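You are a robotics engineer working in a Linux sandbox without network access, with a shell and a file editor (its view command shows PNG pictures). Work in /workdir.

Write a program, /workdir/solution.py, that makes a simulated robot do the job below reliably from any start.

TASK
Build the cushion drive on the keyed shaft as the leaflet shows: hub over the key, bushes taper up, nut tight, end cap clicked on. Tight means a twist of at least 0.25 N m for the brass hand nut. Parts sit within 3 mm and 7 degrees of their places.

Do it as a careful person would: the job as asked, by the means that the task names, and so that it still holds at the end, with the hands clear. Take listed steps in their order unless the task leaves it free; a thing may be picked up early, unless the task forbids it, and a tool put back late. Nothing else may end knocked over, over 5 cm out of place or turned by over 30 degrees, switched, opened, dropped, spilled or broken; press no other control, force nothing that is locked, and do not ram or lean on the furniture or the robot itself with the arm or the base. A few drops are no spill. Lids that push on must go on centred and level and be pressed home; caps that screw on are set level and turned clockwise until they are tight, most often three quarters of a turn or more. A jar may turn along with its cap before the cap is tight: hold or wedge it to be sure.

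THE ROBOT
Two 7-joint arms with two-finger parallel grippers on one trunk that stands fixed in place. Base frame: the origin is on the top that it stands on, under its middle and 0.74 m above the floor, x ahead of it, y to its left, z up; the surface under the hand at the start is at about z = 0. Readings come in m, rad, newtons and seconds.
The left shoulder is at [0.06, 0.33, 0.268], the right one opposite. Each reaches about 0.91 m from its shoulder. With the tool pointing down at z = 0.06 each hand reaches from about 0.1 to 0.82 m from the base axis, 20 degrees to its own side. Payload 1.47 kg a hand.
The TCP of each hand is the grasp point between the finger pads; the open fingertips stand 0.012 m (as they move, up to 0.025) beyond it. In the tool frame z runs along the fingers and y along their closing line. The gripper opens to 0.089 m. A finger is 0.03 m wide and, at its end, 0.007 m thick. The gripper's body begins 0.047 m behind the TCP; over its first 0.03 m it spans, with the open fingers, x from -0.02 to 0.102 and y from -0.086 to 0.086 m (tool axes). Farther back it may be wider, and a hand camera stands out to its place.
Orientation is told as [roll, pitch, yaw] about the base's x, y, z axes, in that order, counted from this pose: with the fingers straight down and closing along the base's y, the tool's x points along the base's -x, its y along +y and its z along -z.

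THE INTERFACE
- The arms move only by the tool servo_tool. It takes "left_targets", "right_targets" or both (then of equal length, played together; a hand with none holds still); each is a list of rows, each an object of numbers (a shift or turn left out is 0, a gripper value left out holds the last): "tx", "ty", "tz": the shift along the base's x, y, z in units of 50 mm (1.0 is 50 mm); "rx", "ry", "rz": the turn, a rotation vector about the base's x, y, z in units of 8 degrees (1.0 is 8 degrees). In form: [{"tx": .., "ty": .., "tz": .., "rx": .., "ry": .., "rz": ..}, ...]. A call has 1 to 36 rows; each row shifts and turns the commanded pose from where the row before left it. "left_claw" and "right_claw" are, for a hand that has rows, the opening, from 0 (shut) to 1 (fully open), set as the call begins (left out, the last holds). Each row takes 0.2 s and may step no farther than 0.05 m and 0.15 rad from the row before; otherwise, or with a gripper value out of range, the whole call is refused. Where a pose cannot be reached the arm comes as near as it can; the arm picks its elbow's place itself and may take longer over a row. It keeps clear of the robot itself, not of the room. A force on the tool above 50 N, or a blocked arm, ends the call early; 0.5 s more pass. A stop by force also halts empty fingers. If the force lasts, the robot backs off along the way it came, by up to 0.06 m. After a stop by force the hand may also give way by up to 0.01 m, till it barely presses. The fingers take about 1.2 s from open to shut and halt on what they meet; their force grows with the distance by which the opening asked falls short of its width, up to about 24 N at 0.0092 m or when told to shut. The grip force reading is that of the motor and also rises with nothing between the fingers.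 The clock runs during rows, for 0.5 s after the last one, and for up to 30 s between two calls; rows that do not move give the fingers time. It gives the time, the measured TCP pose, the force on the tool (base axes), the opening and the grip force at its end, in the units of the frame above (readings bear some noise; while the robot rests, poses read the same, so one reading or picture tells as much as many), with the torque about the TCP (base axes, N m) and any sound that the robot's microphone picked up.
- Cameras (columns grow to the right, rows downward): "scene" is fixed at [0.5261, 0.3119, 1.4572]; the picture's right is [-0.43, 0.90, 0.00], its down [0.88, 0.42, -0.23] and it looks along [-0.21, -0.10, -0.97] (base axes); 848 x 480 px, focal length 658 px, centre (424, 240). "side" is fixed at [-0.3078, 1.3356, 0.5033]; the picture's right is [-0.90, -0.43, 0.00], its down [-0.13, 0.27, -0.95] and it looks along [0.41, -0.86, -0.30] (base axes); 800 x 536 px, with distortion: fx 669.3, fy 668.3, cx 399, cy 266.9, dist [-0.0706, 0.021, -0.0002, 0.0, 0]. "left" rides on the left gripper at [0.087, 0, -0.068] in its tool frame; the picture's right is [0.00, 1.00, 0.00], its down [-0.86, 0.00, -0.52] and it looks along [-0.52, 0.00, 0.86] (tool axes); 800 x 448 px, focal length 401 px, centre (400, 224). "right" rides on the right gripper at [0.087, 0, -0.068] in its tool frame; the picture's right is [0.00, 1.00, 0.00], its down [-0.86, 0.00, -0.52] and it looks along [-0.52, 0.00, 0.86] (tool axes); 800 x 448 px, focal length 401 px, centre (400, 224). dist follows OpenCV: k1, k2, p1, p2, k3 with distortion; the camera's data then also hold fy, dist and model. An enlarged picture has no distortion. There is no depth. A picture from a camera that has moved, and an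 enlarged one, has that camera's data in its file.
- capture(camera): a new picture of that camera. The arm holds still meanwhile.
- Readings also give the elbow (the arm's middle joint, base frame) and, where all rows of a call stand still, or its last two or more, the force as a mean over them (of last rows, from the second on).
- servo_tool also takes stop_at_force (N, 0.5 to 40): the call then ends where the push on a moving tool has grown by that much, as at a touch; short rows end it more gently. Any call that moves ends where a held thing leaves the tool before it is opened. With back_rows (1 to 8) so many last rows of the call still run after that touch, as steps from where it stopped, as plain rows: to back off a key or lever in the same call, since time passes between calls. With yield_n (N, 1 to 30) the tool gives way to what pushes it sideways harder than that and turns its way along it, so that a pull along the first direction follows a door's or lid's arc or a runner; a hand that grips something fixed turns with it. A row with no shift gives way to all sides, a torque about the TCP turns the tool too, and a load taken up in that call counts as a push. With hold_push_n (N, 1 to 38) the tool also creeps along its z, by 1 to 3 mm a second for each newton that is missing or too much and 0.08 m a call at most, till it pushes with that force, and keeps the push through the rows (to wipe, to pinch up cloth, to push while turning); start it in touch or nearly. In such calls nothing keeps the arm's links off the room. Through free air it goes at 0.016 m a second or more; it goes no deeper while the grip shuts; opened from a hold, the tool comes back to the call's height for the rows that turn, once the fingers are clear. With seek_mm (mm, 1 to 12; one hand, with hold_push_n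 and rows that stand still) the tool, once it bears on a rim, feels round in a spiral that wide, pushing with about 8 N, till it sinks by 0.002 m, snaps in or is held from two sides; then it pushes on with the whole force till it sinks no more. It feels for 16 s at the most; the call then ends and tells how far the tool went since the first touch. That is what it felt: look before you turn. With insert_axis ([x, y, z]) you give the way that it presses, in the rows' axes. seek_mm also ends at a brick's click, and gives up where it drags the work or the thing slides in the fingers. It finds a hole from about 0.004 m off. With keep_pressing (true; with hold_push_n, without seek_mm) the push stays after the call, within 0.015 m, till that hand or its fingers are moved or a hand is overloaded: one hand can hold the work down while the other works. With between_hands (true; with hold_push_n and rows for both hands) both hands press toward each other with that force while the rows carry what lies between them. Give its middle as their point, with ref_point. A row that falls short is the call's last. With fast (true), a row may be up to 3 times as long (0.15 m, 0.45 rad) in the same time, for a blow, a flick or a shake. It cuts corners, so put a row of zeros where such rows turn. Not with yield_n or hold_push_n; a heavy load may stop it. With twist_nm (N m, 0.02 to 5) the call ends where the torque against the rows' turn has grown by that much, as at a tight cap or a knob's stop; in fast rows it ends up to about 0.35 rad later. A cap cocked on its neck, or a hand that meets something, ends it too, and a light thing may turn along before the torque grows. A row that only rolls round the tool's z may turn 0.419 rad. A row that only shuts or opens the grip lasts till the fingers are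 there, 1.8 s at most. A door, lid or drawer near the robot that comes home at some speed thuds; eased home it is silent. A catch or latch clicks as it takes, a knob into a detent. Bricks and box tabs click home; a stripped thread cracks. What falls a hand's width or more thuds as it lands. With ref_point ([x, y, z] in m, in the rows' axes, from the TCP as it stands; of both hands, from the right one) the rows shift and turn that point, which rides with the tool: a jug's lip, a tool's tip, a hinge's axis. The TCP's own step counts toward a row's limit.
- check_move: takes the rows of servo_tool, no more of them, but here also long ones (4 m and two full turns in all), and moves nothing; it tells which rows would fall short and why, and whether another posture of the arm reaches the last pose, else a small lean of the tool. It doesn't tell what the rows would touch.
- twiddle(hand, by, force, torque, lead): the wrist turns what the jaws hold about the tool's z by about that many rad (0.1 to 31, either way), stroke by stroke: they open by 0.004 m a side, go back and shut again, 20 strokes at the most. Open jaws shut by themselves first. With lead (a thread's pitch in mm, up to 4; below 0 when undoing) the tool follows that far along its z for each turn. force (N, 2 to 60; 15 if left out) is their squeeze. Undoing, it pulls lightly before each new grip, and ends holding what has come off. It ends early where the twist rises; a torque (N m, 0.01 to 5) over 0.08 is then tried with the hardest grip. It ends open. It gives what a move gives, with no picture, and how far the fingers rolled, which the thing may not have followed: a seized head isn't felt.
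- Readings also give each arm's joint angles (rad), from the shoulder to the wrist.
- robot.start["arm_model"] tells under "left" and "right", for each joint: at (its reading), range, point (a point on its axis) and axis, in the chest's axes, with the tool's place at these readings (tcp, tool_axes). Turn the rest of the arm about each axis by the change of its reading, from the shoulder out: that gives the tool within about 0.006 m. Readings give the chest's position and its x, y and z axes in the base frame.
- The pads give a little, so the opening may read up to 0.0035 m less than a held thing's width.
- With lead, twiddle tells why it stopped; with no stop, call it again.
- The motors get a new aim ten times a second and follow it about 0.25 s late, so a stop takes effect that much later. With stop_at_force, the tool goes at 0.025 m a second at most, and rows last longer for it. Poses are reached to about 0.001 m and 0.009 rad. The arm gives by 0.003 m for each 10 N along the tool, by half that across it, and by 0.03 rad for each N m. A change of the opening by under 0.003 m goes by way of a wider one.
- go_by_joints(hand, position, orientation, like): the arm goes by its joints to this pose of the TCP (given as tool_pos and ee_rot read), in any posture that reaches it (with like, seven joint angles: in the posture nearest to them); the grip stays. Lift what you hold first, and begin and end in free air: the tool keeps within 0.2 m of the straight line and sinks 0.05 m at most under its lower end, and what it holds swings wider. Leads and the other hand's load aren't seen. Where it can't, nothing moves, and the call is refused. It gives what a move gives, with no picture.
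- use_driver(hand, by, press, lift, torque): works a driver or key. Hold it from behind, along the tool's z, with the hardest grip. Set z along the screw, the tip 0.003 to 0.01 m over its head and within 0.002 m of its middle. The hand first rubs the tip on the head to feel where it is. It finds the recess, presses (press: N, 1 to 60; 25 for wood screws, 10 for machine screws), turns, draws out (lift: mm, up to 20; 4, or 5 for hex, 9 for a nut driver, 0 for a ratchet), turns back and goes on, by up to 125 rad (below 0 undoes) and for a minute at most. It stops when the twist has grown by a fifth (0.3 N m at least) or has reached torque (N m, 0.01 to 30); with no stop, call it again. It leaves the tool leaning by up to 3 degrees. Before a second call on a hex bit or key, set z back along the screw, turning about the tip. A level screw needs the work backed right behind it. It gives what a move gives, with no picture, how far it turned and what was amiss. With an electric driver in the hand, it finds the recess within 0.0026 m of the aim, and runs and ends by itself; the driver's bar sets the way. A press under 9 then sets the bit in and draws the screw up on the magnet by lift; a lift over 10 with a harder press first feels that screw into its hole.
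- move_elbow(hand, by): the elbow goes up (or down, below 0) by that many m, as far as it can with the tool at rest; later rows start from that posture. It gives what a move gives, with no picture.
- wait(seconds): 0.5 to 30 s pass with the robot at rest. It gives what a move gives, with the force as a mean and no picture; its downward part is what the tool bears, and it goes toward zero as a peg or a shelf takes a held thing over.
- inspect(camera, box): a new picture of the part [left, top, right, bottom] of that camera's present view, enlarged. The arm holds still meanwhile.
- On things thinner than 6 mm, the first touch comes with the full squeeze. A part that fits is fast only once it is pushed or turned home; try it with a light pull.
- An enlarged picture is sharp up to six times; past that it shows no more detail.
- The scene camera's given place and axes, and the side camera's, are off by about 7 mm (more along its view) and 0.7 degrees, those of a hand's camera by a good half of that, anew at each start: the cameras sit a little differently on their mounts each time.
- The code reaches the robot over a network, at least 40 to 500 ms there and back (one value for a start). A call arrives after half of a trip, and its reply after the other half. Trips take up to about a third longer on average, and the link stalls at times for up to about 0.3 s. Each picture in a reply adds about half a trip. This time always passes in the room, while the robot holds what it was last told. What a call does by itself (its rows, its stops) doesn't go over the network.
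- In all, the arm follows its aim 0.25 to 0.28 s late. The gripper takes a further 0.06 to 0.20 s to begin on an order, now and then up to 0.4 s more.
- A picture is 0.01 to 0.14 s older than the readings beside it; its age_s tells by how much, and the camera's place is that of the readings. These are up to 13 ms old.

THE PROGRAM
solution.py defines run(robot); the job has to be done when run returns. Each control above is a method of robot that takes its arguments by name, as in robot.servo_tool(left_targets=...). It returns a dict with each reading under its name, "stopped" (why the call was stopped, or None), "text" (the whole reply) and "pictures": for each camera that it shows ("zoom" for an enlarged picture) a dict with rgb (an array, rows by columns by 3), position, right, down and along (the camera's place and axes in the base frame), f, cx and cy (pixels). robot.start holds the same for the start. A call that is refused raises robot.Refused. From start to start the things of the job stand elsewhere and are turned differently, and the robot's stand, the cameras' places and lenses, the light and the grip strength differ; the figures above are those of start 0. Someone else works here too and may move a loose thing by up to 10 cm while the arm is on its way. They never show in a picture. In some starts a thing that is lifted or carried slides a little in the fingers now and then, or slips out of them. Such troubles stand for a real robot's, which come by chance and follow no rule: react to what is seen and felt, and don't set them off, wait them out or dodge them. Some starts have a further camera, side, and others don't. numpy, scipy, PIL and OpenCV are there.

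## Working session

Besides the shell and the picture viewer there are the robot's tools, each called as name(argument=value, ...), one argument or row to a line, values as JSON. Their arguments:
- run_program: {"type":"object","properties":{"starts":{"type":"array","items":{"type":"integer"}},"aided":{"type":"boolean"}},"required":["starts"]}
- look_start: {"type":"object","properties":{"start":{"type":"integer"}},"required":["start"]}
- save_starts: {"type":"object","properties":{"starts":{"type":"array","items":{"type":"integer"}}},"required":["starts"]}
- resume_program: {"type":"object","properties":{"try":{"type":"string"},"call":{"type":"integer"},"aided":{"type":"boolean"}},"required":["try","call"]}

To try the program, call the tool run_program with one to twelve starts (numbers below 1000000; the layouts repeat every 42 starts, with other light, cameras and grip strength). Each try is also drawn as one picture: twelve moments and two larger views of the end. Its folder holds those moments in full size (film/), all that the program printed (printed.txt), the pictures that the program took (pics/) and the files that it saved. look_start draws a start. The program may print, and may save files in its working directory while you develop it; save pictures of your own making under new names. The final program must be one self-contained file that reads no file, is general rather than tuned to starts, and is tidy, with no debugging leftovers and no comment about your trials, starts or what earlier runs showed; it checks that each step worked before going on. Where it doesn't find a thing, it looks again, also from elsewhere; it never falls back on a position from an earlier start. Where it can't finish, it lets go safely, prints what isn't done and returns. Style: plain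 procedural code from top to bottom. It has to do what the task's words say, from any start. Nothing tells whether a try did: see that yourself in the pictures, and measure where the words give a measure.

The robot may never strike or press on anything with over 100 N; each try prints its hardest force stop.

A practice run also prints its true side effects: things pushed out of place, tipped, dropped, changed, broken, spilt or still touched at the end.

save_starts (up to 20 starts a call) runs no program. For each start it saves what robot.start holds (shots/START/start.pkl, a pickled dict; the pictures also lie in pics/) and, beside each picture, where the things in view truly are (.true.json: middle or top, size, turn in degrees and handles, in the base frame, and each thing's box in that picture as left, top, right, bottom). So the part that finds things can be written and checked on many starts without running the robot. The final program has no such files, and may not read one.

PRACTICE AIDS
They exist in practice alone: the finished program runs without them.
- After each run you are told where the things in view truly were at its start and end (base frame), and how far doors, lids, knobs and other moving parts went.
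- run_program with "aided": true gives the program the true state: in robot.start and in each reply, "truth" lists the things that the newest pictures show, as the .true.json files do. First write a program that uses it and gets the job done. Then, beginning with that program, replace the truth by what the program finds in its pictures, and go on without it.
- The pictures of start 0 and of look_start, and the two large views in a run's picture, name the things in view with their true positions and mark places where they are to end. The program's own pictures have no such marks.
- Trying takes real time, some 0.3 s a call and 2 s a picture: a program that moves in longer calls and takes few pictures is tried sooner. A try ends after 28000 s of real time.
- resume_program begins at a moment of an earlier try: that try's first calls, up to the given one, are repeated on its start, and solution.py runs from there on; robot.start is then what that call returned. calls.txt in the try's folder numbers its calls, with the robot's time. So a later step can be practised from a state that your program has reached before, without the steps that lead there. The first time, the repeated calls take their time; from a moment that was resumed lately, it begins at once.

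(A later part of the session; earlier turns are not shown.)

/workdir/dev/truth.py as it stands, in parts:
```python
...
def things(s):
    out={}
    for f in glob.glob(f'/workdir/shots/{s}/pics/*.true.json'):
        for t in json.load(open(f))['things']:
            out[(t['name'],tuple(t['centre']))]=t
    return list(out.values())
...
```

```bash
cd /workdir; cat dev/src/10_shapes.py dev/src/20_vision.py
```

```text
"""Build the cushion drive: hub, pins, bushes, sleeve, pulley, washer, spacer, nut and cap."""
import cv2
import numpy as np
from scipy import ndimage
from scipy.optimize import least_squares
from scipy.spatial.transform import Rotation

MM = 0.001
UP = np.array([0.0, 0.0, 1.0])

# ---------------------------------------------------------------- shapes

# Outlines of the turned parts: (radius, height) in mm, up the outside and down the bore.
OUTLINE = {
    "shaft": [(0, 16), (20, 16), (20, 26.3), (10, 26.3), (10, 95), (8.5, 96.5), (4.6, 96.5), (4.6, 125.5),
              (3.9, 126), (3.9, 128.4), (0, 128.4)],
    "hub": [(10.3, 0), (52.8, 0), (52.8, 7.8), (17, 8), (17, 45.9), (16.4, 46.5), (11.3, 46.5), (10.3, 45.4)],
    "pin": [(0, 0), (3.7, 0), (4.9, 1.2), (4.9, 7.4), (9, 7.4), (9, 11.2), (6, 11.4), (6, 34.3), (4.8, 35.5),
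            (0, 35.5)],
    "bush": [(6.3, 0.3), (11, 0.3), (11, 17), (9, 21), (6.8, 21), (6.3, 20.5)],
    "sleeve": [(17.3, 0.3), (26, 0.3), (26, 4), (21, 4), (21, 37.2), (20.4, 37.8), (18.2, 37.8), (17.3, 37)],
    "pulley": [(21.3, 0), (63, 0), (63, 3), (56, 10), (63, 17), (63, 19.8), (27, 20), (27, 32), (26, 33),
               (22.2, 33), (21.3, 32)],
    "washer": [(10.3, 0), (26, 0), (26, 7.4), (25.4, 8), (11.3, 8), (10.3, 7)],
    "spacer": [(10.3, 0.3), (16, 0.3), (16, 15.4), (15.4, 16), (11.3, 16), (10.3, 15)],
    "nut": [(5.2, 0), (19.6, 0), (19.6, 14), (6.1, 14), (5.2, 13.1)],
    "cap": [(5.5, 0), (9.5, 0), (9.5, 12.7), (5.7, 16), (0, 16), (0, 12), (5.5, 12)],
}
HEIGHT = {kind: max(z for _, z in line) * MM for kind, line in OUTLINE.items()}
RADIUS = {kind: max(r for r, _ in line) * MM for kind, line in OUTLINE.items()}
# The six holes of hub and pulley: radius, chamfer and height of their face, in mm.
HOLES = {"hub": (5.2, 0.6, 8), "pulley": (11.6, 0.6, 20)}
HOLE_CIRCLE = 0.042
HOLE_ANGLES = np.radians(np.arange(30, 360, 60))
# Fixtures are boxes (low corner, high corner) in their own frames.
BOXES = {
    "shaft": np.array([[-65, -75, 0], [65, 75, 16]]) * MM,
    "rack": np.array([[-15, -145, 0], [15, 145, 15]]) * MM,
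    "leaflet": np.array([[0, -210, 0], [150, 210, 330]]) * MM,
}
SCREWS = np.array([[x, y, 17] for x in (-53, 53) for y in (-63, 63)]) * MM
CELL, RIM = 0.25, 60


def unit(vector):
    return vector / (np.linalg.norm(vector, axis=-1, keepdims=True) + 1e-12)


def turn(vector):
    return Rotation.from_rotvec(vector).as_matrix()


def turn_between(first, second):
    return Rotation.from_matrix(second @ first.T).as_rotvec()


def wrap(angle, period=2 * np.pi):
    return (angle + period / 2) % period - period / 2


def level(angle):
    return np.stack([np.cos(angle), np.sin(angle), 0 * np.asarray(angle)], -1)


def heading(vector):
    return np.arctan2(vector[..., 1], vector[..., 0])


def make_thing(kind, place, axes=np.eye(3)):
    """A thing's frame lies in the middle of its foot, with z along its axis."""
    return {"kind": kind, "p": np.array(place, float), "R": axes}


def middle(thing):
    return thing["p"] + thing["R"][:, 2] * HEIGHT[thing["kind"]] / 2


def distance_table(kind):
    """Signed distance to a part's outline over (height, radius)."""
    line = np.array(OUTLINE[kind], float)
    line[line[:, 0] == 0, 0] = -2
    size = ((line.max(0) + [RIM, 2 * RIM]) / CELL).astype(int)
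    solid = np.zeros(size[::-1], np.uint8)
    cv2.fillPoly(solid, [np.round((line + [0, RIM]) / CELL).astype(np.int32)], 1)
    return (ndimage.distance_transform_edt(1 - solid) - ndimage.distance_transform_edt(solid) + solid) * CELL * MM


DISTANCE = {kind: distance_table(kind) for kind in OUTLINE}


def box_distance(points, low, high):
    out = np.maximum(low - points, points - high)
    return np.linalg.norm(np.maximum(out, 0), axis=-1) + np.minimum(out.max(-1), 0)


def distance_to(thing, points):
    """Signed distance from points to a thing."""
    kind = thing["kind"]
    local = (points - thing["p"]) @ thing["R"]
    if kind not in OUTLINE:
        return box_distance(local, *BOXES[kind])
    table = DISTANCE[kind]
    radius = np.hypot(local[..., 0], local[..., 1])
    row = np.clip((local[..., 2] / MM + RIM) / CELL + 0.5, 0, table.shape[0] - 1).astype(int)
    column = np.minimum(radius / MM / CELL + 0.5, table.shape[1] - 1).astype(int)
    distance = table[row, column]
    if kind in HOLES:
        angle = wrap(heading(local) - HOLE_ANGLES[0], np.pi / 3)
        off = np.hypot(radius * np.cos(angle) - HOLE_CIRCLE, radius * np.sin(angle))
        distance = np.maximum(distance, (HOLES[kind][0] + HOLES[kind][1] / 2) * MM - off)
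    if kind in BOXES:
        distance = np.minimum(distance, box_distance(local, *BOXES[kind]))
    return distance


def ring(radius, height, centre=(0, 0, 0)):
    """Points and tangents of a level circle, sizes in mm."""
    angle = np.linspace(0, 2 * np.pi, int(np.clip(radius * 4, 20, 72)), endpoint=False)
    return np.hstack([(level(angle) * radius + UP * height) * MM + centre, level(angle + np.pi / 2)])


def stroke(start, end, count):
    """Points and tangents of a straight edge."""
    start, end = np.array(start, float), np.array(end, float)
    points = start + (np.arange(count)[:, None] + 0.5) / count * (end - start)
    return np.hstack([points, np.tile(unit(end - start), (count, 1))])


def frame_edges(corners, count):
    return [stroke(corners[i - 1], corners[i], count) for i in range(len(corners))]


def fixed_edges(kind):
    """The creases of a thing, as points and tangents in its own frame."""
    edges = [ring(r, z) for r, z in OUTLINE.get(kind, []) if r > 0]
    if kind in HOLES:
        radius, chamfer, face = HOLES[kind]
        for centre in level(HOLE_ANGLES) * HOLE_CIRCLE:
            edges += [ring(radius + chamfer, face, centre), ring(radius, face - chamfer, centre)]
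    if kind in BOXES:
        (x0, y0, z0), (x1, y1, z1) = BOXES[kind]
        if kind == "leaflet":
            edges += frame_edges([(x0, y0, z0), (x0, y1, z0), (x0, y1, z1), (x0, y0, z1)], 60)
        else:
            edges += frame_edges([(x0, y0, z1), (x1, y0, z1), (x1, y1, z1), (x0, y1, z1)], 30)
    if kind == "shaft":
        edges += [ring(r, 0, screw) for screw in SCREWS for r in (2.3, 4.3)]
    return np.vstack(edges)


EDGES = {kind: fixed_edges(kind) for kind in {**OUTLINE, **BOXES}}


def outline_edges(thing, eye):
    """Creases and silhouette lines of a thing as seen from a point, in the base frame."""
    seen_from = (eye - thing["p"]) @ thing["R"]
    away, bearing = np.hypot(*seen_from[:2]), heading(seen_from)
    edges = [EDGES[thing["kind"]]]
    line = np.array(OUTLINE.get(thing["kind"], [(0, 0)])) * MM
    for (r0, z0), (r1, z1) in zip(line[:-1], line[1:]):
        if z1 - z0 > 3 * MM:
            cosine = (r0 + (r1 - r0) / (z1 - z0) * (seen_from[2] - z0)) / (away + 1e-9)
            if abs(cosine) < 0.9:
                for side in level(bearing + np.array([-1, 1]) * np.arccos(cosine)):
                    count = int(min((z1 - z0) / (1.2 * MM), 24))
                    edges.append(stroke(side * r0 + UP * z0, side * r1 + UP * z1, count))
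    edges = np.vstack(edges)
    return edges[:, :3] @ thing["R"].T + thing["p"], edges[:, 3:] @ thing["R"].T


def tip_reach(width):
    """How far the fingertips stand beyond the TCP at this opening."""
    return -0.030 + np.sqrt(0.055 ** 2 - (width / 2 - 0.009) ** 2)


def finger_boxes(width):
    """Pads, finger backs and links as boxes in the tool frame."""
    half, tip = width / 2, tip_reach(width)
    boxes = np.array([[[-0.015, half, tip - 0.045], [0.015, half + 0.007, tip]],
                      [[-0.012, half + 0.005, tip - 0.06], [0.012, half + 0.014, tip - 0.012]],
                      [[-0.015, half + 0.004, tip - 0.075], [0.015, half + 0.024, tip - 0.042]],
                      [[-0.008, half + 0.01, tip - 0.095], [0.008, half / 1.25 + 0.051, tip - 0.06]]])
    return np.vstack([boxes, np.sort(boxes * [1, -1, 1], axis=1)])


# ---------------------------------------------------------------- seeing

# What is known so far: newest readings, commanded poses, camera mounts, things on the bench.
STATE = {"mount": {"left": np.zeros(6), "right": np.zeros(6)}}
RAY_STEPS = np.r_[0.7, 1.4, 2.2, 3.2, 4.5, np.arange(6, 30, 2), np.arange(30, 150, 4)] * MM


def make_view(picture, hand, tool, width):
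    """A picture with its camera, the tool's pose and the colour gradients."""
    lab = cv2.cvtColor(picture["rgb"].astype(np.float32) / 255, cv2.COLOR_RGB2Lab)
    lab = cv2.GaussianBlur(lab, (0, 0), 0.6) * np.float32([1, 1.6, 1.6])
    gx, gy = cv2.Scharr(lab, -1, 1, 0, scale=1 / 32), cv2.Scharr(lab, -1, 0, 1, scale=1 / 32)
    axes = Rotation.from_matrix(np.column_stack([picture[key] for key in ("right", "down", "along")]))
    return {"rgb": picture["rgb"], "hand": hand, "tool": tool, "width": width, "f": picture["f"],
            "centre": np.array([picture["cx"], picture["cy"]]) - 0.5,
            "given": (np.array(picture["position"]), axes.as_matrix()),
            "tensor": np.dstack([(gx * gx).sum(2), (gx * gy).sum(2), (gy * gy).sum(2)])}


def camera_of(view, mount=None):
    """The camera's true place and axes: as given, put right by the measured mount."""
    mount = STATE["mount"][view["hand"]] if mount is None else mount
    eye, axes = view["given"]
    return eye + axes @ mount[:3], axes @ turn(mount[3:])


def project(view, points, mount=None):
    eye, axes = camera_of(view, mount)
    local = (points - eye) @ axes
    return local[..., :2] / np.maximum(local[..., 2:], 1e-3) * view["f"] + view["centre"]


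def in_picture(view, pixels, border=3):
    return np.all((pixels > border) & (pixels < np.array(view["rgb"].shape[1::-1]) - 1 - border), axis=-1)


def sample(image, pixels):
    """The image at pixels of any shape."""
    flat = pixels.reshape(-1, 2).astype(np.float32)
    padded = np.vstack([flat, np.zeros((-len(flat) % 1024, 2), np.float32)]).reshape(-1, 1024, 2)
    values = cv2.remap(image, padded, None, cv2.INTER_LINEAR)
    return values.reshape(-1, *image.shape[2:])[:len(flat)].reshape(*pixels.shape[:-1], *image.shape[2:])


def behind_fingers(view, points):
    place, axes = view["tool"]
    eye = (camera_of(view)[0] - place) @ axes
    rays = ((points - place) @ axes - eye)[..., None, None, :] + 1e-9
    cuts = (finger_boxes(view["width"] + MM) - eye) / rays
    enter, leave = cuts.min(-2).max(-1), cuts.max(-2).min(-1)
    return np.any((enter < leave) & (enter < 1) & (leave > 0), axis=-1)


def visible(view, points, blockers):
    """Which points the camera sees past the fingers and these things."""
    seen = in_picture(view, project(view, points)) & ~behind_fingers(view, points)
    rays = points[:, None] + unit(camera_of(view)[0] - points)[:, None] * RAY_STEPS[:, None]
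    for thing in blockers:
        seen[seen] = distance_to(thing, rays[seen]).min(1) > -0.2 * MM
    return seen


def visible_edges(view, thing, blockers=()):
    """Points of a thing's visible edges, their pixels and their normals in the picture."""
    points, tangents = outline_edges(thing, camera_of(view)[0])
    seen = visible(view, points, [thing, *blockers])
    points, pixels = points[seen], project(view, points[seen])
    along = unit(project(view, points + tangents[seen] * 1e-4) - pixels)
    return points, pixels, along[:, ::-1] * [1, -1]


def edge_strength(view, pixels, normals):
    """From 0 to 1: how clearly the picture shows an edge with this normal."""
    xx, xy, yy = np.moveaxis(sample(view["tensor"], pixels), -1, 0)
    nx, ny = normals[..., 0], normals[..., 1]
    across = np.maximum(nx * nx * xx + 2 * nx * ny * xy + ny * ny * yy, 0)
    strength = np.maximum(np.sqrt(across) - np.sqrt(np.maximum(xx + yy - across, 0)), 0)
    return strength / (strength + 4)


def match(views, thing, blockers=()):
    """The mean strength of a thing's edges in each view; nan where too little of it is seen."""
    scores = []
    for view in views:
        _, pixels, normals = visible_edges(view, thing, blockers)
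        scores.append(edge_strength(view, pixels, normals).mean() if len(pixels) >= 25 else np.nan)
    return np.array(scores)


def sweep(views, thing, shifts, blockers=()):
    """The thing moved by that one of the shifts which lays its edges best on the pictures."""
    total = np.zeros(len(shifts))
    for view in views:
        points, pixels, normals = visible_edges(view, thing, blockers)
        if len(points) >= 25:
            few = slice(None, None, 1 + len(points) // 160)
            total += edge_strength(view, project(view, points[few] + shifts[:, None]), normals[few]).mean(1)
    return {**thing, "p": thing["p"] + shifts[total.argmax()]}


def grid(reach, step, axes=np.eye(3)[:2]):
    """Shifts over a square or cube along the given axes, the smallest first."""
    ticks = np.arange(-round(reach / step), round(reach / step) + 1) * step
    shifts = np.stack(np.meshgrid(*[ticks] * len(axes)), -1).reshape(-1, len(axes)) @ np.array(axes)
    return shifts[np.argsort(np.linalg.norm(shifts, axis=1), kind="stable")]


def refine(views, thing, play, blockers=(), axes=np.eye(3), widths=(2.5, 1.5, 1.0, 1.0)):
    """Fit a thing's pose to the nearest edges. play: how far it may shift and turn along the axes."""
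    offsets = np.arange(-6, 6.01, 0.25)
    play, moved = np.maximum(play, 1e-6), np.zeros(6)
    pivot = middle(thing) if thing["kind"] in OUTLINE else thing["p"]
    for width in widths:
        slopes, errors, weights = [], [], []
        for view in views:
            points, pixels, normals = visible_edges(view, thing, blockers)
            if len(points) < 10:
                continue
            profile = edge_strength(view, pixels[:, None] + offsets[:, None] * normals[:, None], normals[:, None])
            smooth = ndimage.gaussian_filter1d(profile, 2, axis=1, mode="nearest")
            peaks = (smooth > np.roll(smooth, 1, 1)) & (smooth >= np.roll(smooth, -1, 1)) & (abs(offsets) < 6)
            worth = peaks * profile ** 2 * np.exp(-0.5 * (offsets / width) ** 2)
            motions = [np.tile(a, (len(points), 1)) for a in axes.T] + [np.cross(a, points - pivot) for a in axes.T]
            slopes.append(np.stack([((project(view, points + m * 1e-5) - pixels) * normals).sum(1) / 1e-5
                                    for m in motions], 1))
            errors.append(offsets[worth.argmax(1)])
            weights.append(worth.max(1))
        if not slopes:
            break
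        slopes, errors, weights = np.vstack(slopes), np.hstack(errors), np.hstack(weights)
        step = np.zeros(6)
        for _ in range(3):
            weighted = slopes.T * weights / (1 + ((errors - slopes @ step) / (0.7 * width)) ** 2)
            step = np.linalg.solve(weighted @ slopes + np.diag(play ** -2.0), weighted @ errors - moved / play ** 2)
        moved += step
        rotation, shift = turn(axes @ step[3:]), axes @ step[:3]
        thing = {**thing, "p": pivot + shift + rotation @ (thing["p"] - pivot), "R": rotation @ thing["R"]}
        pivot = pivot + shift
    return thing
```

```bash
cd /workdir; cat dev/src/30_find.py; cat dev/dv.py dev/tfix.py dev/kin.py dev/base.py dev/truth.py
```

```text
# ---------------------------------------------------------------- finding

SHOULDER = {"left": np.array([0.06, 0.33, 0.0]), "right": np.array([0.06, -0.33, 0.0])}
MAP_CORNER, MAP_CELL, MAP_SIZE = np.array([-0.2, -0.8]), 0.002, (500, 850)
COLOUR = {"hub": "grey", "pin": "grey", "washer": "grey", "bush": "red", "sleeve": "bronze", "pulley": "blue",
          "spacer": "black", "nut": "yellow", "cap": "yellow"}
ON_BENCH = np.array([0.003, 0.003, 0, 0, 0, 0.1])
FREE = np.array([0.003, 0.003, 0.003, 0.1, 0.1, 0.1])


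def ramp(value, start, end):
    return np.clip((value - start) / (end - start), 0, 1).astype(np.float32)


def colours(view):
    """Maps from 0 to 1 of each colour, judged against the bench top's own."""
    if "colours" not in view:
        log = np.log(cv2.GaussianBlur(view["rgb"], (0, 0), 0.6).astype(np.float32) + 6)
        tone = np.dstack([log[..., 0] - log[..., 1], log[..., 2] - log[..., 1], log.mean(2)])
        few = tone[::4, ::4].reshape(-1, 3)
        bench = np.all((few > [0.1, -0.55, 3.9]) & (few < [0.5, -0.12, 5.5]), axis=1)
        red, blue, light = np.moveaxis(tone - (np.median(few[bench], 0) if bench.any() else [0.22, -0.29, 4.7]), 2, 0)
        cool = (blue - red) / 0.5
        free = np.ones(light.shape, np.uint8)
        place, axes = view["tool"]
        for low, high in finger_boxes(view["width"]):
            corners = np.stack(np.meshgrid(*np.column_stack([low - 2 * MM, high + 2 * MM])), -1).reshape(-1, 3)
            pixels = np.clip(project(view, corners @ axes.T + place), -4000, 4000).astype(np.int32)
            cv2.fillConvexPoly(free, cv2.convexHull(pixels), 0)
        view["colours"] = {
            "free": free.astype(np.float32),
            "grey": ramp(cool, 0.25, 0.6) * ramp(cool, 1.6, 1.3) * ramp(light, -1.0, -0.6) * ramp(blue, 0, 0.1),
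            "slate": ramp(cool, 1.2, 1.5) * ramp(cool, 3.2, 2.8) * ramp(light, -1.4, -1.0),
            "blue": ramp(cool, 2.4, 3.0),
            "red": ramp(red, 0.25, 0.5) * ramp(blue + red / 2, -0.1, 0.1),
            "bronze": ramp(blue, -0.1, -0.3) * ramp(red, 0.0, 0.12),
            "yellow": ramp(blue + red, -0.2, -0.35) * ramp(red, 0.2, 0.08),
            "black": ramp(light, -0.55, -0.9) * ramp(abs(red), 0.45, 0.3) * ramp(cool, 1.7, 1.4)}
    return view["colours"]


def colour_map(views, colour, height):
    """How much of a colour the views agree on over the bench, on a level at this height."""
    total, count = np.zeros(MAP_SIZE, np.float32), np.full(MAP_SIZE, 0.01, np.float32)
    for view in views:
        eye, axes = camera_of(view)
        lens = np.array([[view["f"], 0, view["centre"][0]], [0, view["f"], view["centre"][1]], [0, 0, 1]])
        warp = lens @ axes.T @ np.column_stack([[0, MAP_CELL, 0], [MAP_CELL, 0, 0], np.r_[MAP_CORNER, height] - eye])
        rows, columns = np.indices(MAP_SIZE, np.float32, sparse=True)
        depth = warp[2, 0] * columns + warp[2, 1] * rows + warp[2, 2]
        near = ((depth > 0.05) * np.minimum(0.3 / np.maximum(depth, 0.05), 1) ** 2).astype(np.float32)
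        maps = colours(view)
        for target, image in ((total, maps[colour] * maps["free"]), (count, maps["free"])):
            target += near * cv2.warpPerspective(image, warp, MAP_SIZE[::-1],
                                                 flags=cv2.INTER_LINEAR | cv2.WARP_INVERSE_MAP)
    return total / count


def best_spots(level_map, inside, outside, count, least):
    """The places where the map is set inside one shape and clear in another: (score, place)."""
    kernel = inside / inside.sum() - outside / outside.sum()
    score = cv2.filter2D(level_map, -1, kernel.astype(np.float32))
    rows, columns = np.nonzero((score == ndimage.maximum_filter(score, 11)) & (score > least))
    spots = [(score[r, c], np.r_[MAP_CORNER + MAP_CELL * np.array([r, c]), 0]) for r, c in zip(rows, columns)]
    return sorted(spots, key=lambda spot: -spot[0])[:count]


def kernel_points(reach):
    ticks = np.arange(-round(reach / MAP_CELL), round(reach / MAP_CELL) + 1) * MAP_CELL
    return np.stack(np.meshgrid(ticks, ticks, [0], indexing="ij"), -1)[:, :, 0]


def views_of(views, point, count=4):
    """The nearest views that show a point."""
    showing = [view for view in views if in_picture(view, project(view, point), 12)
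               and not behind_fingers(view, point)]
    return sorted(showing, key=lambda view: np.linalg.norm(camera_of(view)[0] - point) / view["f"])[:count]


def find_fixture(views, kind, yaws, lean=0.0):
    """Find the shaft's plate, the rack or the leaflet by its footprint, then by its edges."""
    low, high = BOXES[kind]
    if kind == "leaflet":
        high = high * [0.2, 1, 1]
    level_map = colour_map(views, "slate" if kind == "shaft" else "grey", 0.0 if kind == "leaflet" else high[2])
    found = []
    for yaw in yaws:
        local = kernel_points(np.hypot(*high[:2]) + 0.02) @ turn(UP * yaw)
        distance = box_distance(local, low - UP, high)
        border = (distance > 0.004) & (distance < 0.018) & ((local[..., 0] < high[0]) | (kind != "leaflet"))
        found += [(score, place, yaw) for score, place in best_spots(level_map, distance < 0, border, 1, 0.3)]
    if not found:
        return None
    _, place, yaw = max(found, key=lambda spot: spot[0])
    thing = make_thing(kind, place, turn(UP * yaw) @ turn([0, lean, 0]))
    thing = sweep(views, thing, grid(0.008, 0.001))
    return refine(views, thing, np.array([0.005, 0.005, 0, 0, 0, 0.05]), widths=(5, 4, 3, 2, 1.5))


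def measure_mount(hand, views, shaft):
    """Measure how a hand's camera sits on its mount from the plate's screws; gives the shaft's pose too."""
    sightings = []
    for view in views:
        seen = refine([view], sweep([view], shaft, grid(0.012, 0.0007)), FREE, widths=(4, 3, 2, 1.5, 1))
        for number, screw in enumerate(SCREWS @ seen["R"].T + seen["p"]):
            if visible(view, ring(5, 0.5, screw)[:, :3], [seen]).all():
                shifts = grid(0.0012, 0.0001)
                inner, outer = (sample(view["rgb"][..., 1].astype(np.float32),
                                       project(view, ring(radius, 0, screw)[:, :3] + shifts[:, None])).mean(1)
                                for radius in (1.75, 3.25))
                if (outer - inner).max() > 15:
                    sightings.append((view, number, project(view, screw + shifts[(outer - inner).argmax()])))

    def placed(x):
        return make_thing("shaft", shaft["p"] + [x[6], x[7], 0], turn(UP * x[8]) @ shaft["R"])

    def errors(x):
        screws = SCREWS @ placed(x)["R"].T + placed(x)["p"]
        return np.hstack([project(view, screws[number], x[:6]) - pixel for view, number, pixel in sightings]
                         + [x[:3] / 0.02, x[3:6] / 0.04])

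    if len(sightings) < 9:
        return None
    fit = least_squares(errors, np.r_[STATE["mount"][hand], 0, 0, 0], loss="cauchy", f_scale=0.5, x_scale=0.001)
    if np.median(abs(fit.fun)) > 0.5:
        return None
    STATE["mount"][hand] = fit.x[:6]
    return placed(fit.x)


def darkness(views, thing, points):
    """How dark points given in a thing's frame look, as a mean over those in sight; points are (set, n, 3)."""
    total, count = np.zeros(len(points)), np.full(len(points), 1e-6)
    points = points @ thing["R"].T + thing["p"]
    for view in views:
        seen = visible(view, points.reshape(-1, 3), [thing]).reshape(points.shape[:2])
        light = np.log(sample(view["rgb"], project(view, points)).mean(-1) + 20)
        if seen.any():
            total += ((np.median(light[seen]) - light) * seen).sum(1)
            count += seen.sum(1)
    return total / count


def face_the_key(views, thing):
    """Turn the frame of the shaft or the hub so that x points to its key or keyway."""
    if thing["kind"] == "shaft":
        angles = np.radians(np.arange(0, 360, 90))
        patch = np.array([(13, y, z) for y in (-1, 0, 1) for z in (35, 45, 55, 62)] + [(11.7, 0, 66)])
    else:
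        angles = np.radians(np.arange(0, 360, 60))
        patch = np.array([(x, y, 46.6) for x in (12, 12.6, 13.2) for y in (-2, -1, 0, 1, 2)])
    points = np.array([patch * MM @ turn(UP * angle).T for angle in angles])
    return {**thing, "R": thing["R"] @ turn(UP * angles[darkness(views, thing, points).argmax()])}


def merit(views, thing, blockers=()):
    """From 0 to 1: how well the pictures bear a part out, by its edges and by its colour."""
    line = np.array(OUTLINE[thing["kind"]], float)
    skin = np.vstack([ring(*spot)[::2, :3] for spot in (line[:-1] + line[1:]) / 2]) @ thing["R"].T + thing["p"]
    scores = []
    for view, edges in zip(views, match(views, thing, blockers)):
        seen = visible(view, skin, [thing, *blockers])
        if seen.any() and edges > 0:
            tint = sample(colours(view)[COLOUR[thing["kind"]]], project(view, skin[seen])).mean()
            scores.append(edges * min(tint / 0.35, 1))
    return np.mean(sorted(scores)[len(scores) // 3:]) if scores else 0.0


def resting(kind, spot, tilt, yaw, floor=0.0):
    """A part that rests with its middle over a spot, its axis tilted toward a heading."""
    axes = turn(UP * yaw) @ turn([0, tilt, 0])
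    line = np.array(OUTLINE[kind]) * MM
    lowest = (line[:, 1] * np.cos(tilt) - line[:, 0] * np.sin(tilt)).min() if tilt else 0.0
    foot = np.asarray(spot) - axes[:, 2] * HEIGHT[kind] / 2
    return make_thing(kind, [foot[0], foot[1], floor - lowest], axes)


def fit_part(views, kind, spot, blockers=()):
    """The best pose of a part near a spot: standing, upside down, lying or leaning."""
    floor = max([BOXES[thing["kind"]][1, 2] for thing in blockers if thing["kind"] in ("shaft", "rack")
                 and distance_to(thing, spot + UP * 0.005) < 0], default=0.0)
    yaws = np.radians(np.arange(0, 60, 5)) if kind in HOLES else [0.0]
    poses = [resting(kind, spot, tilt, yaw, floor) for tilt in (0, np.pi) for yaw in yaws]
    if floor and kind == "pin":
        poses.append(resting(kind, spot, 0, 0, floor - 0.0074))
    if kind not in ("hub", "pulley", "washer"):
        tilts = np.radians([97, 55] if kind == "pin" else [90])
        poses += [resting(kind, spot, tilt, yaw, floor) for tilt in tilts for yaw in np.radians(np.arange(0, 360, 15))]
    poses = [sweep(views, pose, grid(0.006, 0.001)) for pose in poses]
    poses = [poses[0]] + sorted(poses[1:], key=lambda pose: -np.nansum(match(views, pose)))[:4]
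    fits = []
    for pose in poses:
        plumb = abs(pose["R"][2, 2]) > 0.99
        leaning = not plumb and abs(pose["R"][2, 2]) > 0.3 and len(views) > 1
        pose = refine(views, pose, FREE if leaning else ON_BENCH, blockers)
        fits.append({**pose, "merit": merit(views, pose, blockers) * (1.1 if pose["R"][2, 2] > 0.99 else 1)})
    return max(fits, key=lambda pose: pose["merit"])


def off_limits(spot, things):
    """Whether no loose part can have its middle here."""
    if min(np.linalg.norm(spot - foot) for foot in SHOULDER.values()) < 0.062 or np.linalg.norm(spot) < 0.05:
        return True
    return any(distance_to(thing, spot + UP * 0.004) < 0 for thing in things if thing["kind"] == "leaflet")


def find_parts(views, kind, count, things):
    """Up to count parts of a kind, the most certain first, apart from the things already known."""
    radius, height = RADIUS[kind], HEIGHT[kind]
    away = np.linalg.norm(kernel_points(radius + 0.022), axis=-1)
    size = max(radius, height / 2)
    searches = [(0.008 if kind == "hub" else min(height / 2, radius), away < radius,
                 abs(away - size - 0.007) < 0.003)]
    if kind == "pin":
        searches.append((height, away < 0.006, abs(away - 0.013) < 0.003))
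    spots = sorted((spot for height, inside, outside in searches
                    for spot in best_spots(colour_map(views, COLOUR[kind], height), inside, outside, 60, 0.15)),
                   key=lambda spot: -spot[0])
    fixtures = [thing for thing in things if thing["kind"] in BOXES]
    found, tried = [], []
    for _, spot in spots:
        taken = [thing for thing in things if thing["kind"] in COLOUR] + [p for p in found if p["merit"] > 0.35]
        if (len(tried) >= 3 * count + 6 or off_limits(spot, things) or not views_of(views, spot)
                or any(np.linalg.norm((middle(thing) - spot)[:2]) < RADIUS[thing["kind"]] + 0.004 for thing in taken)
                or any(np.linalg.norm(spot - other) < 0.006 for other in tried)):
            continue
        tried.append(spot)
        found.append(fit_part(views_of(views, spot), kind, spot, fixtures))
    parts = []
    for part in sorted(found, key=lambda part: -part["merit"]):
        if part["merit"] > 0.15 and all(np.linalg.norm(middle(part) - middle(p)) > 0.018 for p in parts):
            parts.append(part)
    return parts[:count]

import sys; sys.path.insert(0,'/workdir/dev')
import pickle,numpy as np,cv2,time,glob
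from sol import *
import sol
from mont import mont
np.set_printoptions(precision=4,suppress=True,linewidth=170)
def oldview(pic,r,h):
    return make_view(pic,h,(np.array(r[h+'_tool_pos']),Rotation.from_euler('xyz',r[h+'_ee_rot']).as_matrix()@np.diag([-1.,1,-1])),r[h+'_width'])
def draw(view,things,k=1,crop=None,blockers=()):
    im=view['rgb'][:,:,::-1].copy(); o=np.zeros(2)
    if crop is not None:
        c=project(view,middle(things[0]) if things[0]['kind'] in HEIGHT else things[0]['p']); o=np.round(c-crop).astype(int)
        im=cv2.warpAffine(im,np.float32([[1,0,-o[0]],[0,1,-o[1]]]),(2*crop,2*crop))
    im=cv2.resize(im,None,fx=k,fy=k,interpolation=cv2.INTER_CUBIC)
    for t in things:
        _,px,_=visible_edges(view,t,blockers)
        for u in (px-o+.5)*k-.5: cv2.circle(im,tuple(np.round(u*8).astype(int).tolist()),6 if k>1 else 3,(0,255,0),-1,cv2.LINE_AA,3)
    return im
from dv import *
ims=[]
for s in [0,2,11,12,19,20]:
    vs=[]
    for k in range(10):
        h,p,r,t=pickle.load(open(f'../runs/008_start{s}/v{k}.pkl','rb')); vs.append(oldview(p,r,h))
    STATE['mount']={'left':np.zeros(6),'right':np.zeros(6)}
    t0=time.time()
    sh=find_fixture(vs,'shaft',np.radians(np.arange(-90,90,6)))
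    out=[]
    for h in ['left','right']:
        hv=[v for v in vs if v['hand']==h and in_picture(v,project(v,sh['p']),30)]
        s2=measure_mount(h,hv,sh); print(s,h,len(hv),STATE['mount'][h],None if s2 is None else (s2['p'],np.degrees(heading(s2['R'][:,0]))))
    sh=face_the_key(views_of(vs,sh['p']),sh)
    rk=find_fixture(vs,'rack',np.radians(np.arange(-90,90,3)))
    lf=find_fixture(vs,'leaflet',np.radians(np.arange(-30,30,3)),np.radians(30))
    print('  ',[(t['kind'],t['p'].round(3).tolist(),round(np.degrees(heading(t['R'][:,0])),1)) for t in (sh,rk,lf) if t],time.time()-t0)
    if s in(0,19): ims+=[draw(vs[k],[sh,rk,lf]) for k in (2,3,8)]
mont(ims,3,scale=.8)
import numpy as np
from scipy.spatial.transform import Rotation as Rot
def axis_turn(a,t):
    K=np.array([[0,-a[2],a[1]],[a[2],0,-a[0]],[-a[1],a[0],0]])
    return np.eye(3)+np.sin(t)[:,None,None]*K+(1-np.cos(t))[:,None,None]*(K@K)
def fk(M,q,chest=np.array([0,0,.268])):
    q=np.atleast_2d(q); n=len(q)
    R=np.tile(np.eye(3),(n,1,1)); t=np.zeros((n,3)); P=[];A=[]
    for j in range(7):
        a=np.array(M['axis'][j]); a=a/np.linalg.norm(a); p=np.array(M['point'][j])
        pj=R@p+t; P.append(pj+chest); A.append(R@a)
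        R=R@axis_turn(a,q[:,j]-M['at'][j]); t=pj-R@p
    return R@np.array(M['tcp'])+t+chest, R@np.array(M['tool_axes']).T, np.stack(P,1),np.stack(A,1)
def ik(M,p,R,q,iters=40):
    q=np.array(np.atleast_2d(q),float); lo,hi=np.array(M['range']).T
    for i in range(iters):
        t,Rt,P,A=fk(M,q)
        e=np.concatenate([p-t,0.3*Rot.from_matrix(R@Rt.transpose(0,2,1)).as_rotvec()],1)
        J=np.concatenate([np.cross(A,t[:,None]-P),0.3*A],2).transpose(0,2,1)
        d=(J.transpose(0,2,1)@np.linalg.solve(J@J.transpose(0,2,1)+1e-3*np.eye(6),e[...,None]))[...,0]
        q=np.clip(q+d/np.maximum(1,np.abs(d).max(1,keepdims=True)/0.4),lo+.04,hi-.04)
    return q,np.linalg.norm(e,axis=1)
import numpy as np, cv2, pickle, time
from scipy.spatial.transform import Rotation as Rot
R0=np.diag([-1.,1.,-1.])
S={}
def upd(r):
    if 'left_tool_pos' in r: S['r']=r
    return r
def pose(h):
    r=S['r']; return np.array(r[h+'_tool_pos']), Rot.from_euler('xyz',r[h+'_ee_rot']).as_matrix()@R0
def ori(yaw,pitch=0):
    return (Rot.from_euler('z',yaw,degrees=True)*Rot.from_euler('y',pitch,degrees=True)).as_matrix()@R0
def rows_to(p0,Ra,p,Rb,step=0.04,n=None):
    d=np.array(p)-p0; w=Rot.from_matrix(Rb@Ra.T).as_rotvec()
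    n=n or max(1,int(np.ceil(max(np.linalg.norm(d)/step,np.linalg.norm(w)/0.14))))
    row=dict(zip(['tx','ty','tz','rx','ry','rz'],[float(x) for x in np.r_[d/n/0.05,np.degrees(w)/n/8]]))
    return [row]*n
def move(robot,h,p,R=None,claw=None,step=0.04,**k):
    p0,Ra=pose(h)
    rows=rows_to(p0,Ra,p,Ra if R is None else R,step)
    if claw is not None: k[h+'_claw']=claw
    while rows:
        r=upd(robot.servo_tool(**{h+'_targets':rows[:36]},**k)); rows=rows[36:]
    e=pose(h)[0]-p
    print('move',h,np.round(p,4),'err mm',np.round(e*1000,1),r[h+'_ee_rot'],r[h+'_force'],r[h+'_width'],r['stopped'],r['clock'])
    return r
def save(name,pic):
    cv2.imwrite(name+'.png',pic['rgb'][:,:,::-1])
    pickle.dump((pic,{k:v for k,v in S['r'].items() if k!='pictures'}),open(name+'.pkl','wb'))
CAM=np.array([0.087,0,-0.068]); LOOK=np.array([-0.5165,0,0.8563])
def view(robot,h,X,yaw,pitch,dist,up=60):
    R=ori(yaw,pitch)
    d=LOOK+np.array([0.8563,0,0.5165])*up/401; d/=np.linalg.norm(d)
    p=np.array(X)-R@(d*dist)-R@CAM
    return move(robot,h,p,R)
def snap(robot,h,name,X=None,half=None):
    if X is None:
        r=robot.capture(camera=h); save(name,r['pictures'][h]); return
    p,R=pose(h); q=R.T@(np.array(X)-p)-CAM
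    z=q@LOOK; u=400+401*q[1]/z; v=224+401*(q@np.array([-0.8563,0,-0.5165]))/z
    hh=half/z*401; hw=hh*800/448
    box=[int(max(0,u-hw)),int(max(0,v-hh)),int(min(800,u+hw)),int(min(448,v+hh))]
    r=robot.inspect(camera=h,box=box); save(name,r['pictures']['zoom'])
import numpy as np
from scipy.spatial.transform import Rotation as Rot
def axis_turn(a,t):
    K=np.array([[0,-a[2],a[1]],[a[2],0,-a[0]],[-a[1],a[0],0]])
    return np.eye(3)+np.sin(t)[:,None,None]*K+(1-np.cos(t))[:,None,None]*(K@K)
def fk(M,q,chest=np.array([0,0,.268])):
    q=np.atleast_2d(q); n=len(q)
    R=np.tile(np.eye(3),(n,1,1)); t=np.zeros((n,3)); P=[];A=[]
    for j in range(7):
        a=np.array(M['axis'][j]); a=a/np.linalg.norm(a); p=np.array(M['point'][j])
        pj=R@p+t; P.append(pj+chest); A.append(R@a)
        R=R@axis_turn(a,q[:,j]-M['at'][j]); t=pj-R@p
    return R@np.array(M['tcp'])+t+chest, R@np.array(M['tool_axes']).T, np.stack(P,1),np.stack(A,1)
def ik(M,p,R,q,iters=40):
    q=np.array(np.atleast_2d(q),float); lo,hi=np.array(M['range']).T
    for i in range(iters):
        t,Rt,P,A=fk(M,q)
        e=np.concatenate([p-t,0.3*Rot.from_matrix(R@Rt.transpose(0,2,1)).as_rotvec()],1)
        J=np.concatenate([np.cross(A,t[:,None]-P),0.3*A],2).transpose(0,2,1)
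        d=(J.transpose(0,2,1)@np.linalg.solve(J@J.transpose(0,2,1)+1e-3*np.eye(6),e[...,None]))[...,0]
        q=np.clip(q+d/np.maximum(1,np.abs(d).max(1,keepdims=True)/0.4),lo+.04,hi-.04)
    return q,np.linalg.norm(e,axis=1)
SH={'left':np.array([.06,.33]),'right':np.array([.06,-.33])}
def azi(h,p): return np.degrees(np.arctan2(p[1]-SH[h][1],p[0]-SH[h][0]))
def gbj(robot,h,p,R):
    M=robot.start['arm_model'][h]; sg=-1 if h=='left' else 1
    q,e=ik(M,np.array(p),R,[sg*np.radians(azi(h,p)),-.5,0,2.2,0,1.4,0])
    eul=Rot.from_matrix(R@R0).as_euler('xyz')
    try:
        r=upd(robot.go_by_joints(hand=h,position=[float(x) for x in p],orientation=[float(x) for x in eul],like=[float(x) for x in q[0]]))
        print('GBJ',h,np.round(p,3),np.round(e,3),np.round(np.array(r[h+'_joint angles'])-q[0],2),r['clock'],r['stopped']); return True
    except robot.Refused as ex: print('GBJ refused',np.round(p,3),np.round(e,3),ex); return False
def gview(robot,h,X,dyaw,pitch,dist,up=60):
    R=ori(azi(h,X)+180+dyaw,pitch)
    d=LOOK+np.array([0.8563,0,0.5165])*up/401; d/=np.linalg.norm(d)
    p=np.array(X)-R@(d*dist)-R@CAM
    return gbj(robot,h,p,R)
import json,glob,pickle
def things(s):
    out={}
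    for f in glob.glob(f'/workdir/shots/{s}/pics/*.true.json'):
        for t in json.load(open(f))['things']:
            out[(t['name'],tuple(t['centre']))]=t
    return list(out.values())
def start(s): return pickle.load(open(f'/workdir/shots/{s}/start.pkl','rb'))
```

View /workdir/start0/pics/000_scene.png

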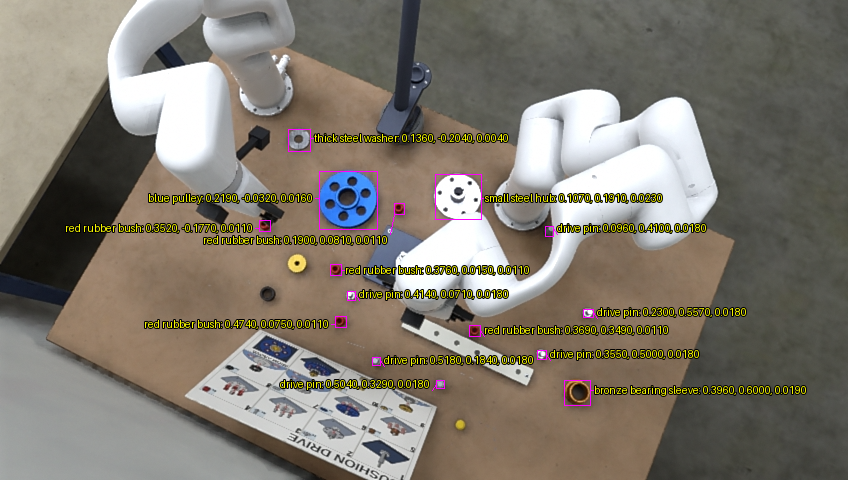

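```bash
cd /workdir; ls runs runs/005_start0 runs/007_start0 runs/008_start0; python3 -c "
import sys; sys.path.insert(0,'dev')
import truth
for t in truth.things(0): print(t)
"; cat dev/fixd.py dev/dims.py dev/mont.py
```

```text
runs:
004_start0
005_start0
006_start0
007_start0
008_start0
008_start11
008_start12
008_start19
008_start2
008_start20

runs/005_start0:
calls.txt
film
film.png
hub0.pkl
hub0.png
hub1.pkl
hub1.png
hub2.pkl
hub2.png
pics
printed.txt
shaft0.pkl
shaft0.png
shaft1.pkl
shaft1.png
shaft2.pkl
shaft2.png
shaft3.pkl
shaft3.png
shaft4.pkl
shaft4.png
shaft5.pkl
shaft5.png
shaft6.pkl
shaft6.png
shaft7.pkl
shaft7.png
shaftside0.pkl
shaftside0.png
shaftside1.pkl
shaftside1.png
solution.py

runs/007_start0:
bush1.pkl
bush1.png
bush2.pkl
bush2.png
calls.txt
cap1.pkl
cap1.png
cap2.pkl
cap2.png
film
film.png
grip180_0.25.pkl
grip180_0.25.png
grip180_0.55.pkl
grip180_0.55.png
grip180_0.pkl
grip180_0.png
grip180_1.pkl
grip180_1.png
grip90_0.25.pkl
grip90_0.25.png
grip90_0.55.pkl
grip90_0.55.png
grip90_0.pkl
grip90_0.png
grip90_1.pkl
grip90_1.png
hub2.pkl
hub2.png
nut1.pkl
nut1.png
nut2.pkl
nut2.png
own180_0.25.pkl
own180_0.25.png
own180_0.55.pkl
own180_0.55.png
own180_0.pkl
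own180_0.png
own180_1.pkl
own180_1.png
own90_0.25.pkl
own90_0.25.png
own90_0.55.pkl
own90_0.55.png
own90_0.pkl
own90_0.png
own90_1.pkl
own90_1.png
pics
pin1.pkl
pin1.png
pin2.pkl
pin2.png
printed.txt
pulley1.pkl
pulley1.png
pulley2.pkl
pulley2.png
shaft0.pkl
shaft0.png
shaft1.pkl
shaft1.png
shaft2.pkl
shaft2.png
shaft3.pkl
shaft3.png
shaft4.pkl
shaft4.png
shaft5.pkl
shaft5.png
shaft6.pkl
shaft6.png
shaftlow0.pkl
shaftlow0.png
shaftside0.pkl
shaftside0.png
shafttop0.pkl
shafttop0.png
sleeve1.pkl
sleeve1.png
sleeve2.pkl
sleeve2.png
solution.py
spacer1.pkl
spacer1.png
spacer2.pkl
spacer2.png
washer1.pkl
washer1.png

runs/008_start0:
calls.txt
film
film.png
pics
printed.txt
solution.py
v0.pkl
v1.pkl
v2.pkl
v3.pkl
v4.pkl
v5.pkl
v6.pkl
v7.pkl
v8.pkl
v9.pkl
{'name': 'small steel hub', 'centre': [0.107, 0.191, 0.023], 'size': [0.106, 0.106, 0.046], 'yaw': -137.0, 'tilt': 0, 'foot_top_z': [0.0, 0.047]}
{'name': 'drive pin', 'centre': [0.414, 0.071, 0.018], 'size': [0.018, 0.018, 0.036], 'yaw': 148.0, 'tilt': 0, 'foot_top_z': [0.0, 0.036], 'box': [197, 106, 225, 131]}
{'name': 'red rubber bush', 'centre': [0.369, 0.349, 0.011], 'size': [0.022, 0.022, 0.021], 'yaw': 19.0, 'tilt': 0, 'foot_top_z': [0.0, 0.021], 'box': [500, 52, 529, 81]}
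{'name': 'drive pin', 'centre': [0.504, 0.329, 0.018], 'size': [0.018, 0.018, 0.036], 'yaw': -37.0, 'tilt': 0, 'foot_top_z': [0.0, 0.036], 'box': [468, 193, 487, 217]}
{'name': 'red rubber bush', 'centre': [0.376, 0.015, 0.011], 'size': [0.022, 0.022, 0.021], 'yaw': 22.0, 'tilt': 0, 'foot_top_z': [0.0, 0.021], 'box': [124, 60, 160, 89]}
{'name': 'drive pin', 'centre': [0.355, 0.5, 0.018], 'size': [0.018, 0.018, 0.036], 'yaw': 110.0, 'tilt': 0, 'foot_top_z': [0.0, 0.036], 'box': [677, 38, 715, 62]}
{'name': 'red rubber bush', 'centre': [0.474, 0.075, 0.011], 'size': [0.022, 0.022, 0.021], 'yaw': 148.0, 'tilt': 0, 'foot_top_z': [0.0, 0.021], 'box': [219, 162, 246, 188]}
{'name': 'drive pin', 'centre': [0.096, 0.41, 0.018], 'size': [0.018, 0.018, 0.036], 'yaw': -54.0, 'tilt': 0, 'foot_top_z': [0.0, 0.036]}
{'name': 'red rubber bush', 'centre': [0.19, 0.081, 0.011], 'size': [0.022, 0.022, 0.021], 'yaw': 65.0, 'tilt': 0, 'foot_top_z': [0.0, 0.021]}
{'name': 'drive pin', 'centre': [0.23, 0.557, 0.018], 'size': [0.018, 0.018, 0.036], 'yaw': -100.0, 'tilt': 0, 'foot_top_z': [0.0, 0.036]}
{'name': 'red rubber bush', 'centre': [0.292, 0.304, 0.011], 'size': [0.022, 0.022, 0.021], 'yaw': 107.0, 'tilt': 0, 'foot_top_z': [0.0, 0.021]}
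{'name': 'drive pin', 'centre': [0.518, 0.184, 0.018], 'size': [0.018, 0.018, 0.036], 'yaw': -168.0, 'tilt': 0, 'foot_top_z': [0.0, 0.036], 'box': [333, 204, 350, 229]}
{'name': 'red rubber bush', 'centre': [0.352, -0.177, 0.011], 'size': [0.022, 0.022, 0.021], 'yaw': -124.0, 'tilt': 0, 'foot_top_z': [0.0, 0.021]}
{'name': 'bronze bearing sleeve', 'centre': [0.396, 0.6, 0.019], 'size': [0.052, 0.052, 0.038], 'yaw': 110.0, 'tilt': 0, 'foot_top_z': [0.0, 0.038], 'box': [742, 66, 800, 129]}
{'name': 'blue pulley', 'centre': [0.219, -0.032, 0.016], 'size': [0.132, 0.132, 0.032], 'yaw': 13.0, 'tilt': 0, 'foot_top_z': [0.0, 0.033]}
{'name': 'thick steel washer', 'centre': [0.136, -0.204, 0.004], 'size': [0.052, 0.052, 0.008], 'yaw': 18.0, 'tilt': 0, 'foot_top_z': [0.0, 0.008]}
from dv import *
STATE['mount']['left']=np.load('/workdir/dev/m_left0.npy')
def V(f):
    p,r=pickle.load(open(f'/workdir/runs/{f}.pkl','rb'))
    if 'left_tool_pos' not in r: r=dict(left_tool_pos=[.42,.161,.2019],left_ee_rot=[0,-.607,0],left_width=.089)
    return oldview(p,r,'left')
vs=[V(f'007_start0/shaft{k}') for k in range(7)]+[V('007_start0/shaftside0'),V('007_start0/own180_1'),V('007_start0/own90_1')]+[V(f'005_start0/shaft{k}') for k in (0,1,2,7)]
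sv=[]
for k in range(5):
    h,p,r,t=pickle.load(open(f'../runs/008_start0/v{k}.pkl','rb')); sv.append(oldview(p,r,h))
def line(views,a,b,axes,reach=.006,step=.0004):
    E=stroke(a,b,60); sh=grid(reach,step,axes); tot=0
    for v in views:
        s=in_picture(v,project(v,E[:,:3]),8)&~behind_fingers(v,E[:,:3])
        if s.sum()<5: continue
        px=project(v,E[s,:3]); al=unit(project(v,E[s,:3]+E[s,3:]*1e-4)-px)
        tot=tot+edge_strength(v,project(v,E[s,:3]+sh[:,None]),al[:,::-1]*[1,-1]).sum(1)
    return np.array(a)+sh[tot.argmax()]
I=np.eye(3)
for x in (.392,.428): print('rack side',line(vs+sv,[x,.22,.015],[x,.48,.015],I[[0,2]]))
for y in (.205,.495): print('rack end',line(vs+sv,[.395,y,.015],[.425,y,.015],I[[1,2]]))
for x in (.235,.365): print('plate side',line(vs+sv,[x,.09,.016],[x,.21,.016],I[[0,2]],.003,.0002))
for y in (.075,.225): print('plate end',line(vs+sv,[.25,y,.016],[.35,y,.016],I[[1,2]],.003,.0002))
lv=[V('004_start0/leaf')]+sv+vs
from truth import start
d=start(0); l0=oldview(d['pictures']['left'],d,'left'); lv.append(l0)
best=[]
for lean in range(24,44,2):
    t=make_thing('leaflet',[.557,.133,0],turn(UP*np.radians(1.8))@turn([0,np.radians(lean),0]))
    t=refine(lv,t,np.array([.005,.005,.005,0,.02,.05]),widths=(5,4,3,2,1.5)); best.append((np.nanmean(match(lv,t)),np.degrees(np.arccos(t['R'][2,2])),t))
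t=max(best,key=lambda b:b[0]); print(t[:2],t[2]['p']); t=t[2]
S=d['pictures']['side']
side=make_view(S,'left',(np.array([0,0,5.]),np.eye(3)),.05); m=STATE['mount']['left']; 
ims=[draw(lv[0],[t]),draw(l0,[t])]; STATE['mount']['left']=np.zeros(6); ims+=[draw(side,[t]),draw(make_view(d['pictures']['scene'],'left',(np.array([0,0,5.]),np.eye(3)),.05),[t])]
mont(ims,2,scale=.8)
from dv import *
STATE['mount']['left']=np.load('/workdir/dev/m_left0.npy')
def V(n,h):
    p,r=pickle.load(open(f'/workdir/runs/007_start0/{n}.pkl','rb')); return oldview(p,r,h)
def V5(n):
    p,r=pickle.load(open(f'/workdir/runs/005_start0/{n}.pkl','rb')); return oldview(p,r,'left')
sets={'pin':('left',[.355,.5],0),'bush':('left',[.369,.349],0),'sleeve':('left',[.396,.6],0),'cap':('left',[.5613,.4029],0),'spacer':('right',[.4875,-.096],0),'nut':('right',[.399,-.066],0),'pulley':('right',[.219,-.032],13),'washer':('right',[.135,-.203],0),'hub':('left',[.107,.191],-137),'shaft':('left',[.2993,.1503],0)}
ims=[]
for kind in sys.argv[1:]:
    h,xy,yaw=sets[kind]
    vs=[V5('hub0'),V5('hub1'),V('hub2',h)] if kind=='hub' else [V(n,h) for n in['shafttop0','shaftlow0','shaftside0','shaft5']] if kind=='shaft' else [V(kind+'1',h)]+([V(kind+'2',h)] if kind!='washer' else [])
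    best=None
    for y in ([yaw,yaw+30] if kind in HOLES else [yaw]):
        t=make_thing(kind,[*xy,0],turn(UP*np.radians(y)))
        if kind!='shaft':
            t=sweep(vs,t,grid(.003,.0003,np.eye(3)) if len(vs)>1 else grid(.003,.0002))
            t=refine(vs,t,np.array([.003,.003,.003 if len(vs)>1 else 0,0,0,.05]),widths=(3,3,2,2,1.5))
        sc=match(vs,t)
        if best is None or sc.mean()>best[0].mean(): best=(sc,t)
    sc,t=best
    print(kind,t['p'],np.degrees(heading(t['R'][:,0])),sc)
    ims+=[draw(v,[t]) for v in vs]
    rings=[(r,z,np.zeros((1,3))) for r,z in OUTLINE[kind] if r>0]
    if kind in HOLES:
        a,c,f=HOLES[kind]; C=level(HOLE_ANGLES)*HOLE_CIRCLE; rings+=[(a+c,f,C),(a,f-c,C)]
    for r,z,C in rings:
        res=[]
        E=np.vstack([ring(r,z,c) for c in C]); P=E[:,:3]@t['R'].T+t['p']; T=E[:,3:]@t['R'].T; N=np.cross(T,UP)
        d=np.stack(np.meshgrid(np.arange(-.7,.71,.05),np.arange(-.7,.71,.05)),-1).reshape(-1,2); tot=0;n=0
        for v in vs:
            s=visible(v,P,[t]); 
            if s.sum()<3: continue
            px=project(v,P[s]); al=unit(project(v,P[s]+T[s]*1e-4)-px); nn=al[:,::-1]*[1,-1]
            e=edge_strength(v,project(v,P[s]+d[:,None,:1]*MM*N[s]+d[:,None,1:]*MM*UP),nn); tot=tot+e.sum(1); n+=s.sum()
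        if n: print('   ',(r,z),'->',np.round(d[tot.argmax()]+[r,z+t['p'][2]/MM*0],2),'score',round(tot.max()/n,2),n)
mont(ims,3,scale=.75)
import cv2,sys,numpy as np
def mont(files,cols=2,out='/workdir/dev/t.png',scale=1.0):
    ims=[cv2.imread(f) if isinstance(f,str) else f for f in files]
    ims=[i for i in ims if i is not None]
    if scale!=1: ims=[cv2.resize(i,None,fx=scale,fy=scale,interpolation=cv2.INTER_AREA) for i in ims]
    h=max(i.shape[0] for i in ims); w=max(i.shape[1] for i in ims)
    rows=(len(ims)+cols-1)//cols
    m=np.zeros((h*rows,w*cols,3),np.uint8)
    for k,i in enumerate(ims): m[k//cols*h:k//cols*h+i.shape[0],k%cols*w:k%cols*w+i.shape[1]]=i
    cv2.imwrite(out,m)
if __name__=='__main__':
    mont(sys.argv[3:],int(sys.argv[1]),scale=float(sys.argv[2]))
```

```bash
cd /workdir; ls runs/004_start0; python3 dev/mont.py 3 0.6 runs/007_start0/{hub2,pin1,bush1,sleeve1,pulley1,washer1,spacer1,nut1,cap1,cap2,shaftside0,own90_0.25}.png; cp dev/t.png dev/t1.png; python3 dev/mont.py 2 1 runs/004_start0/leaf*.png
```

```text
calls.txt
film
film.png
leaf.pkl
leaf.png
leaf0.pkl
leaf0.png
leaf1.pkl
leaf1.png
leaf2.pkl
leaf2.png
leaf3.pkl
leaf3.png
pics
printed.txt
solution.py
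```

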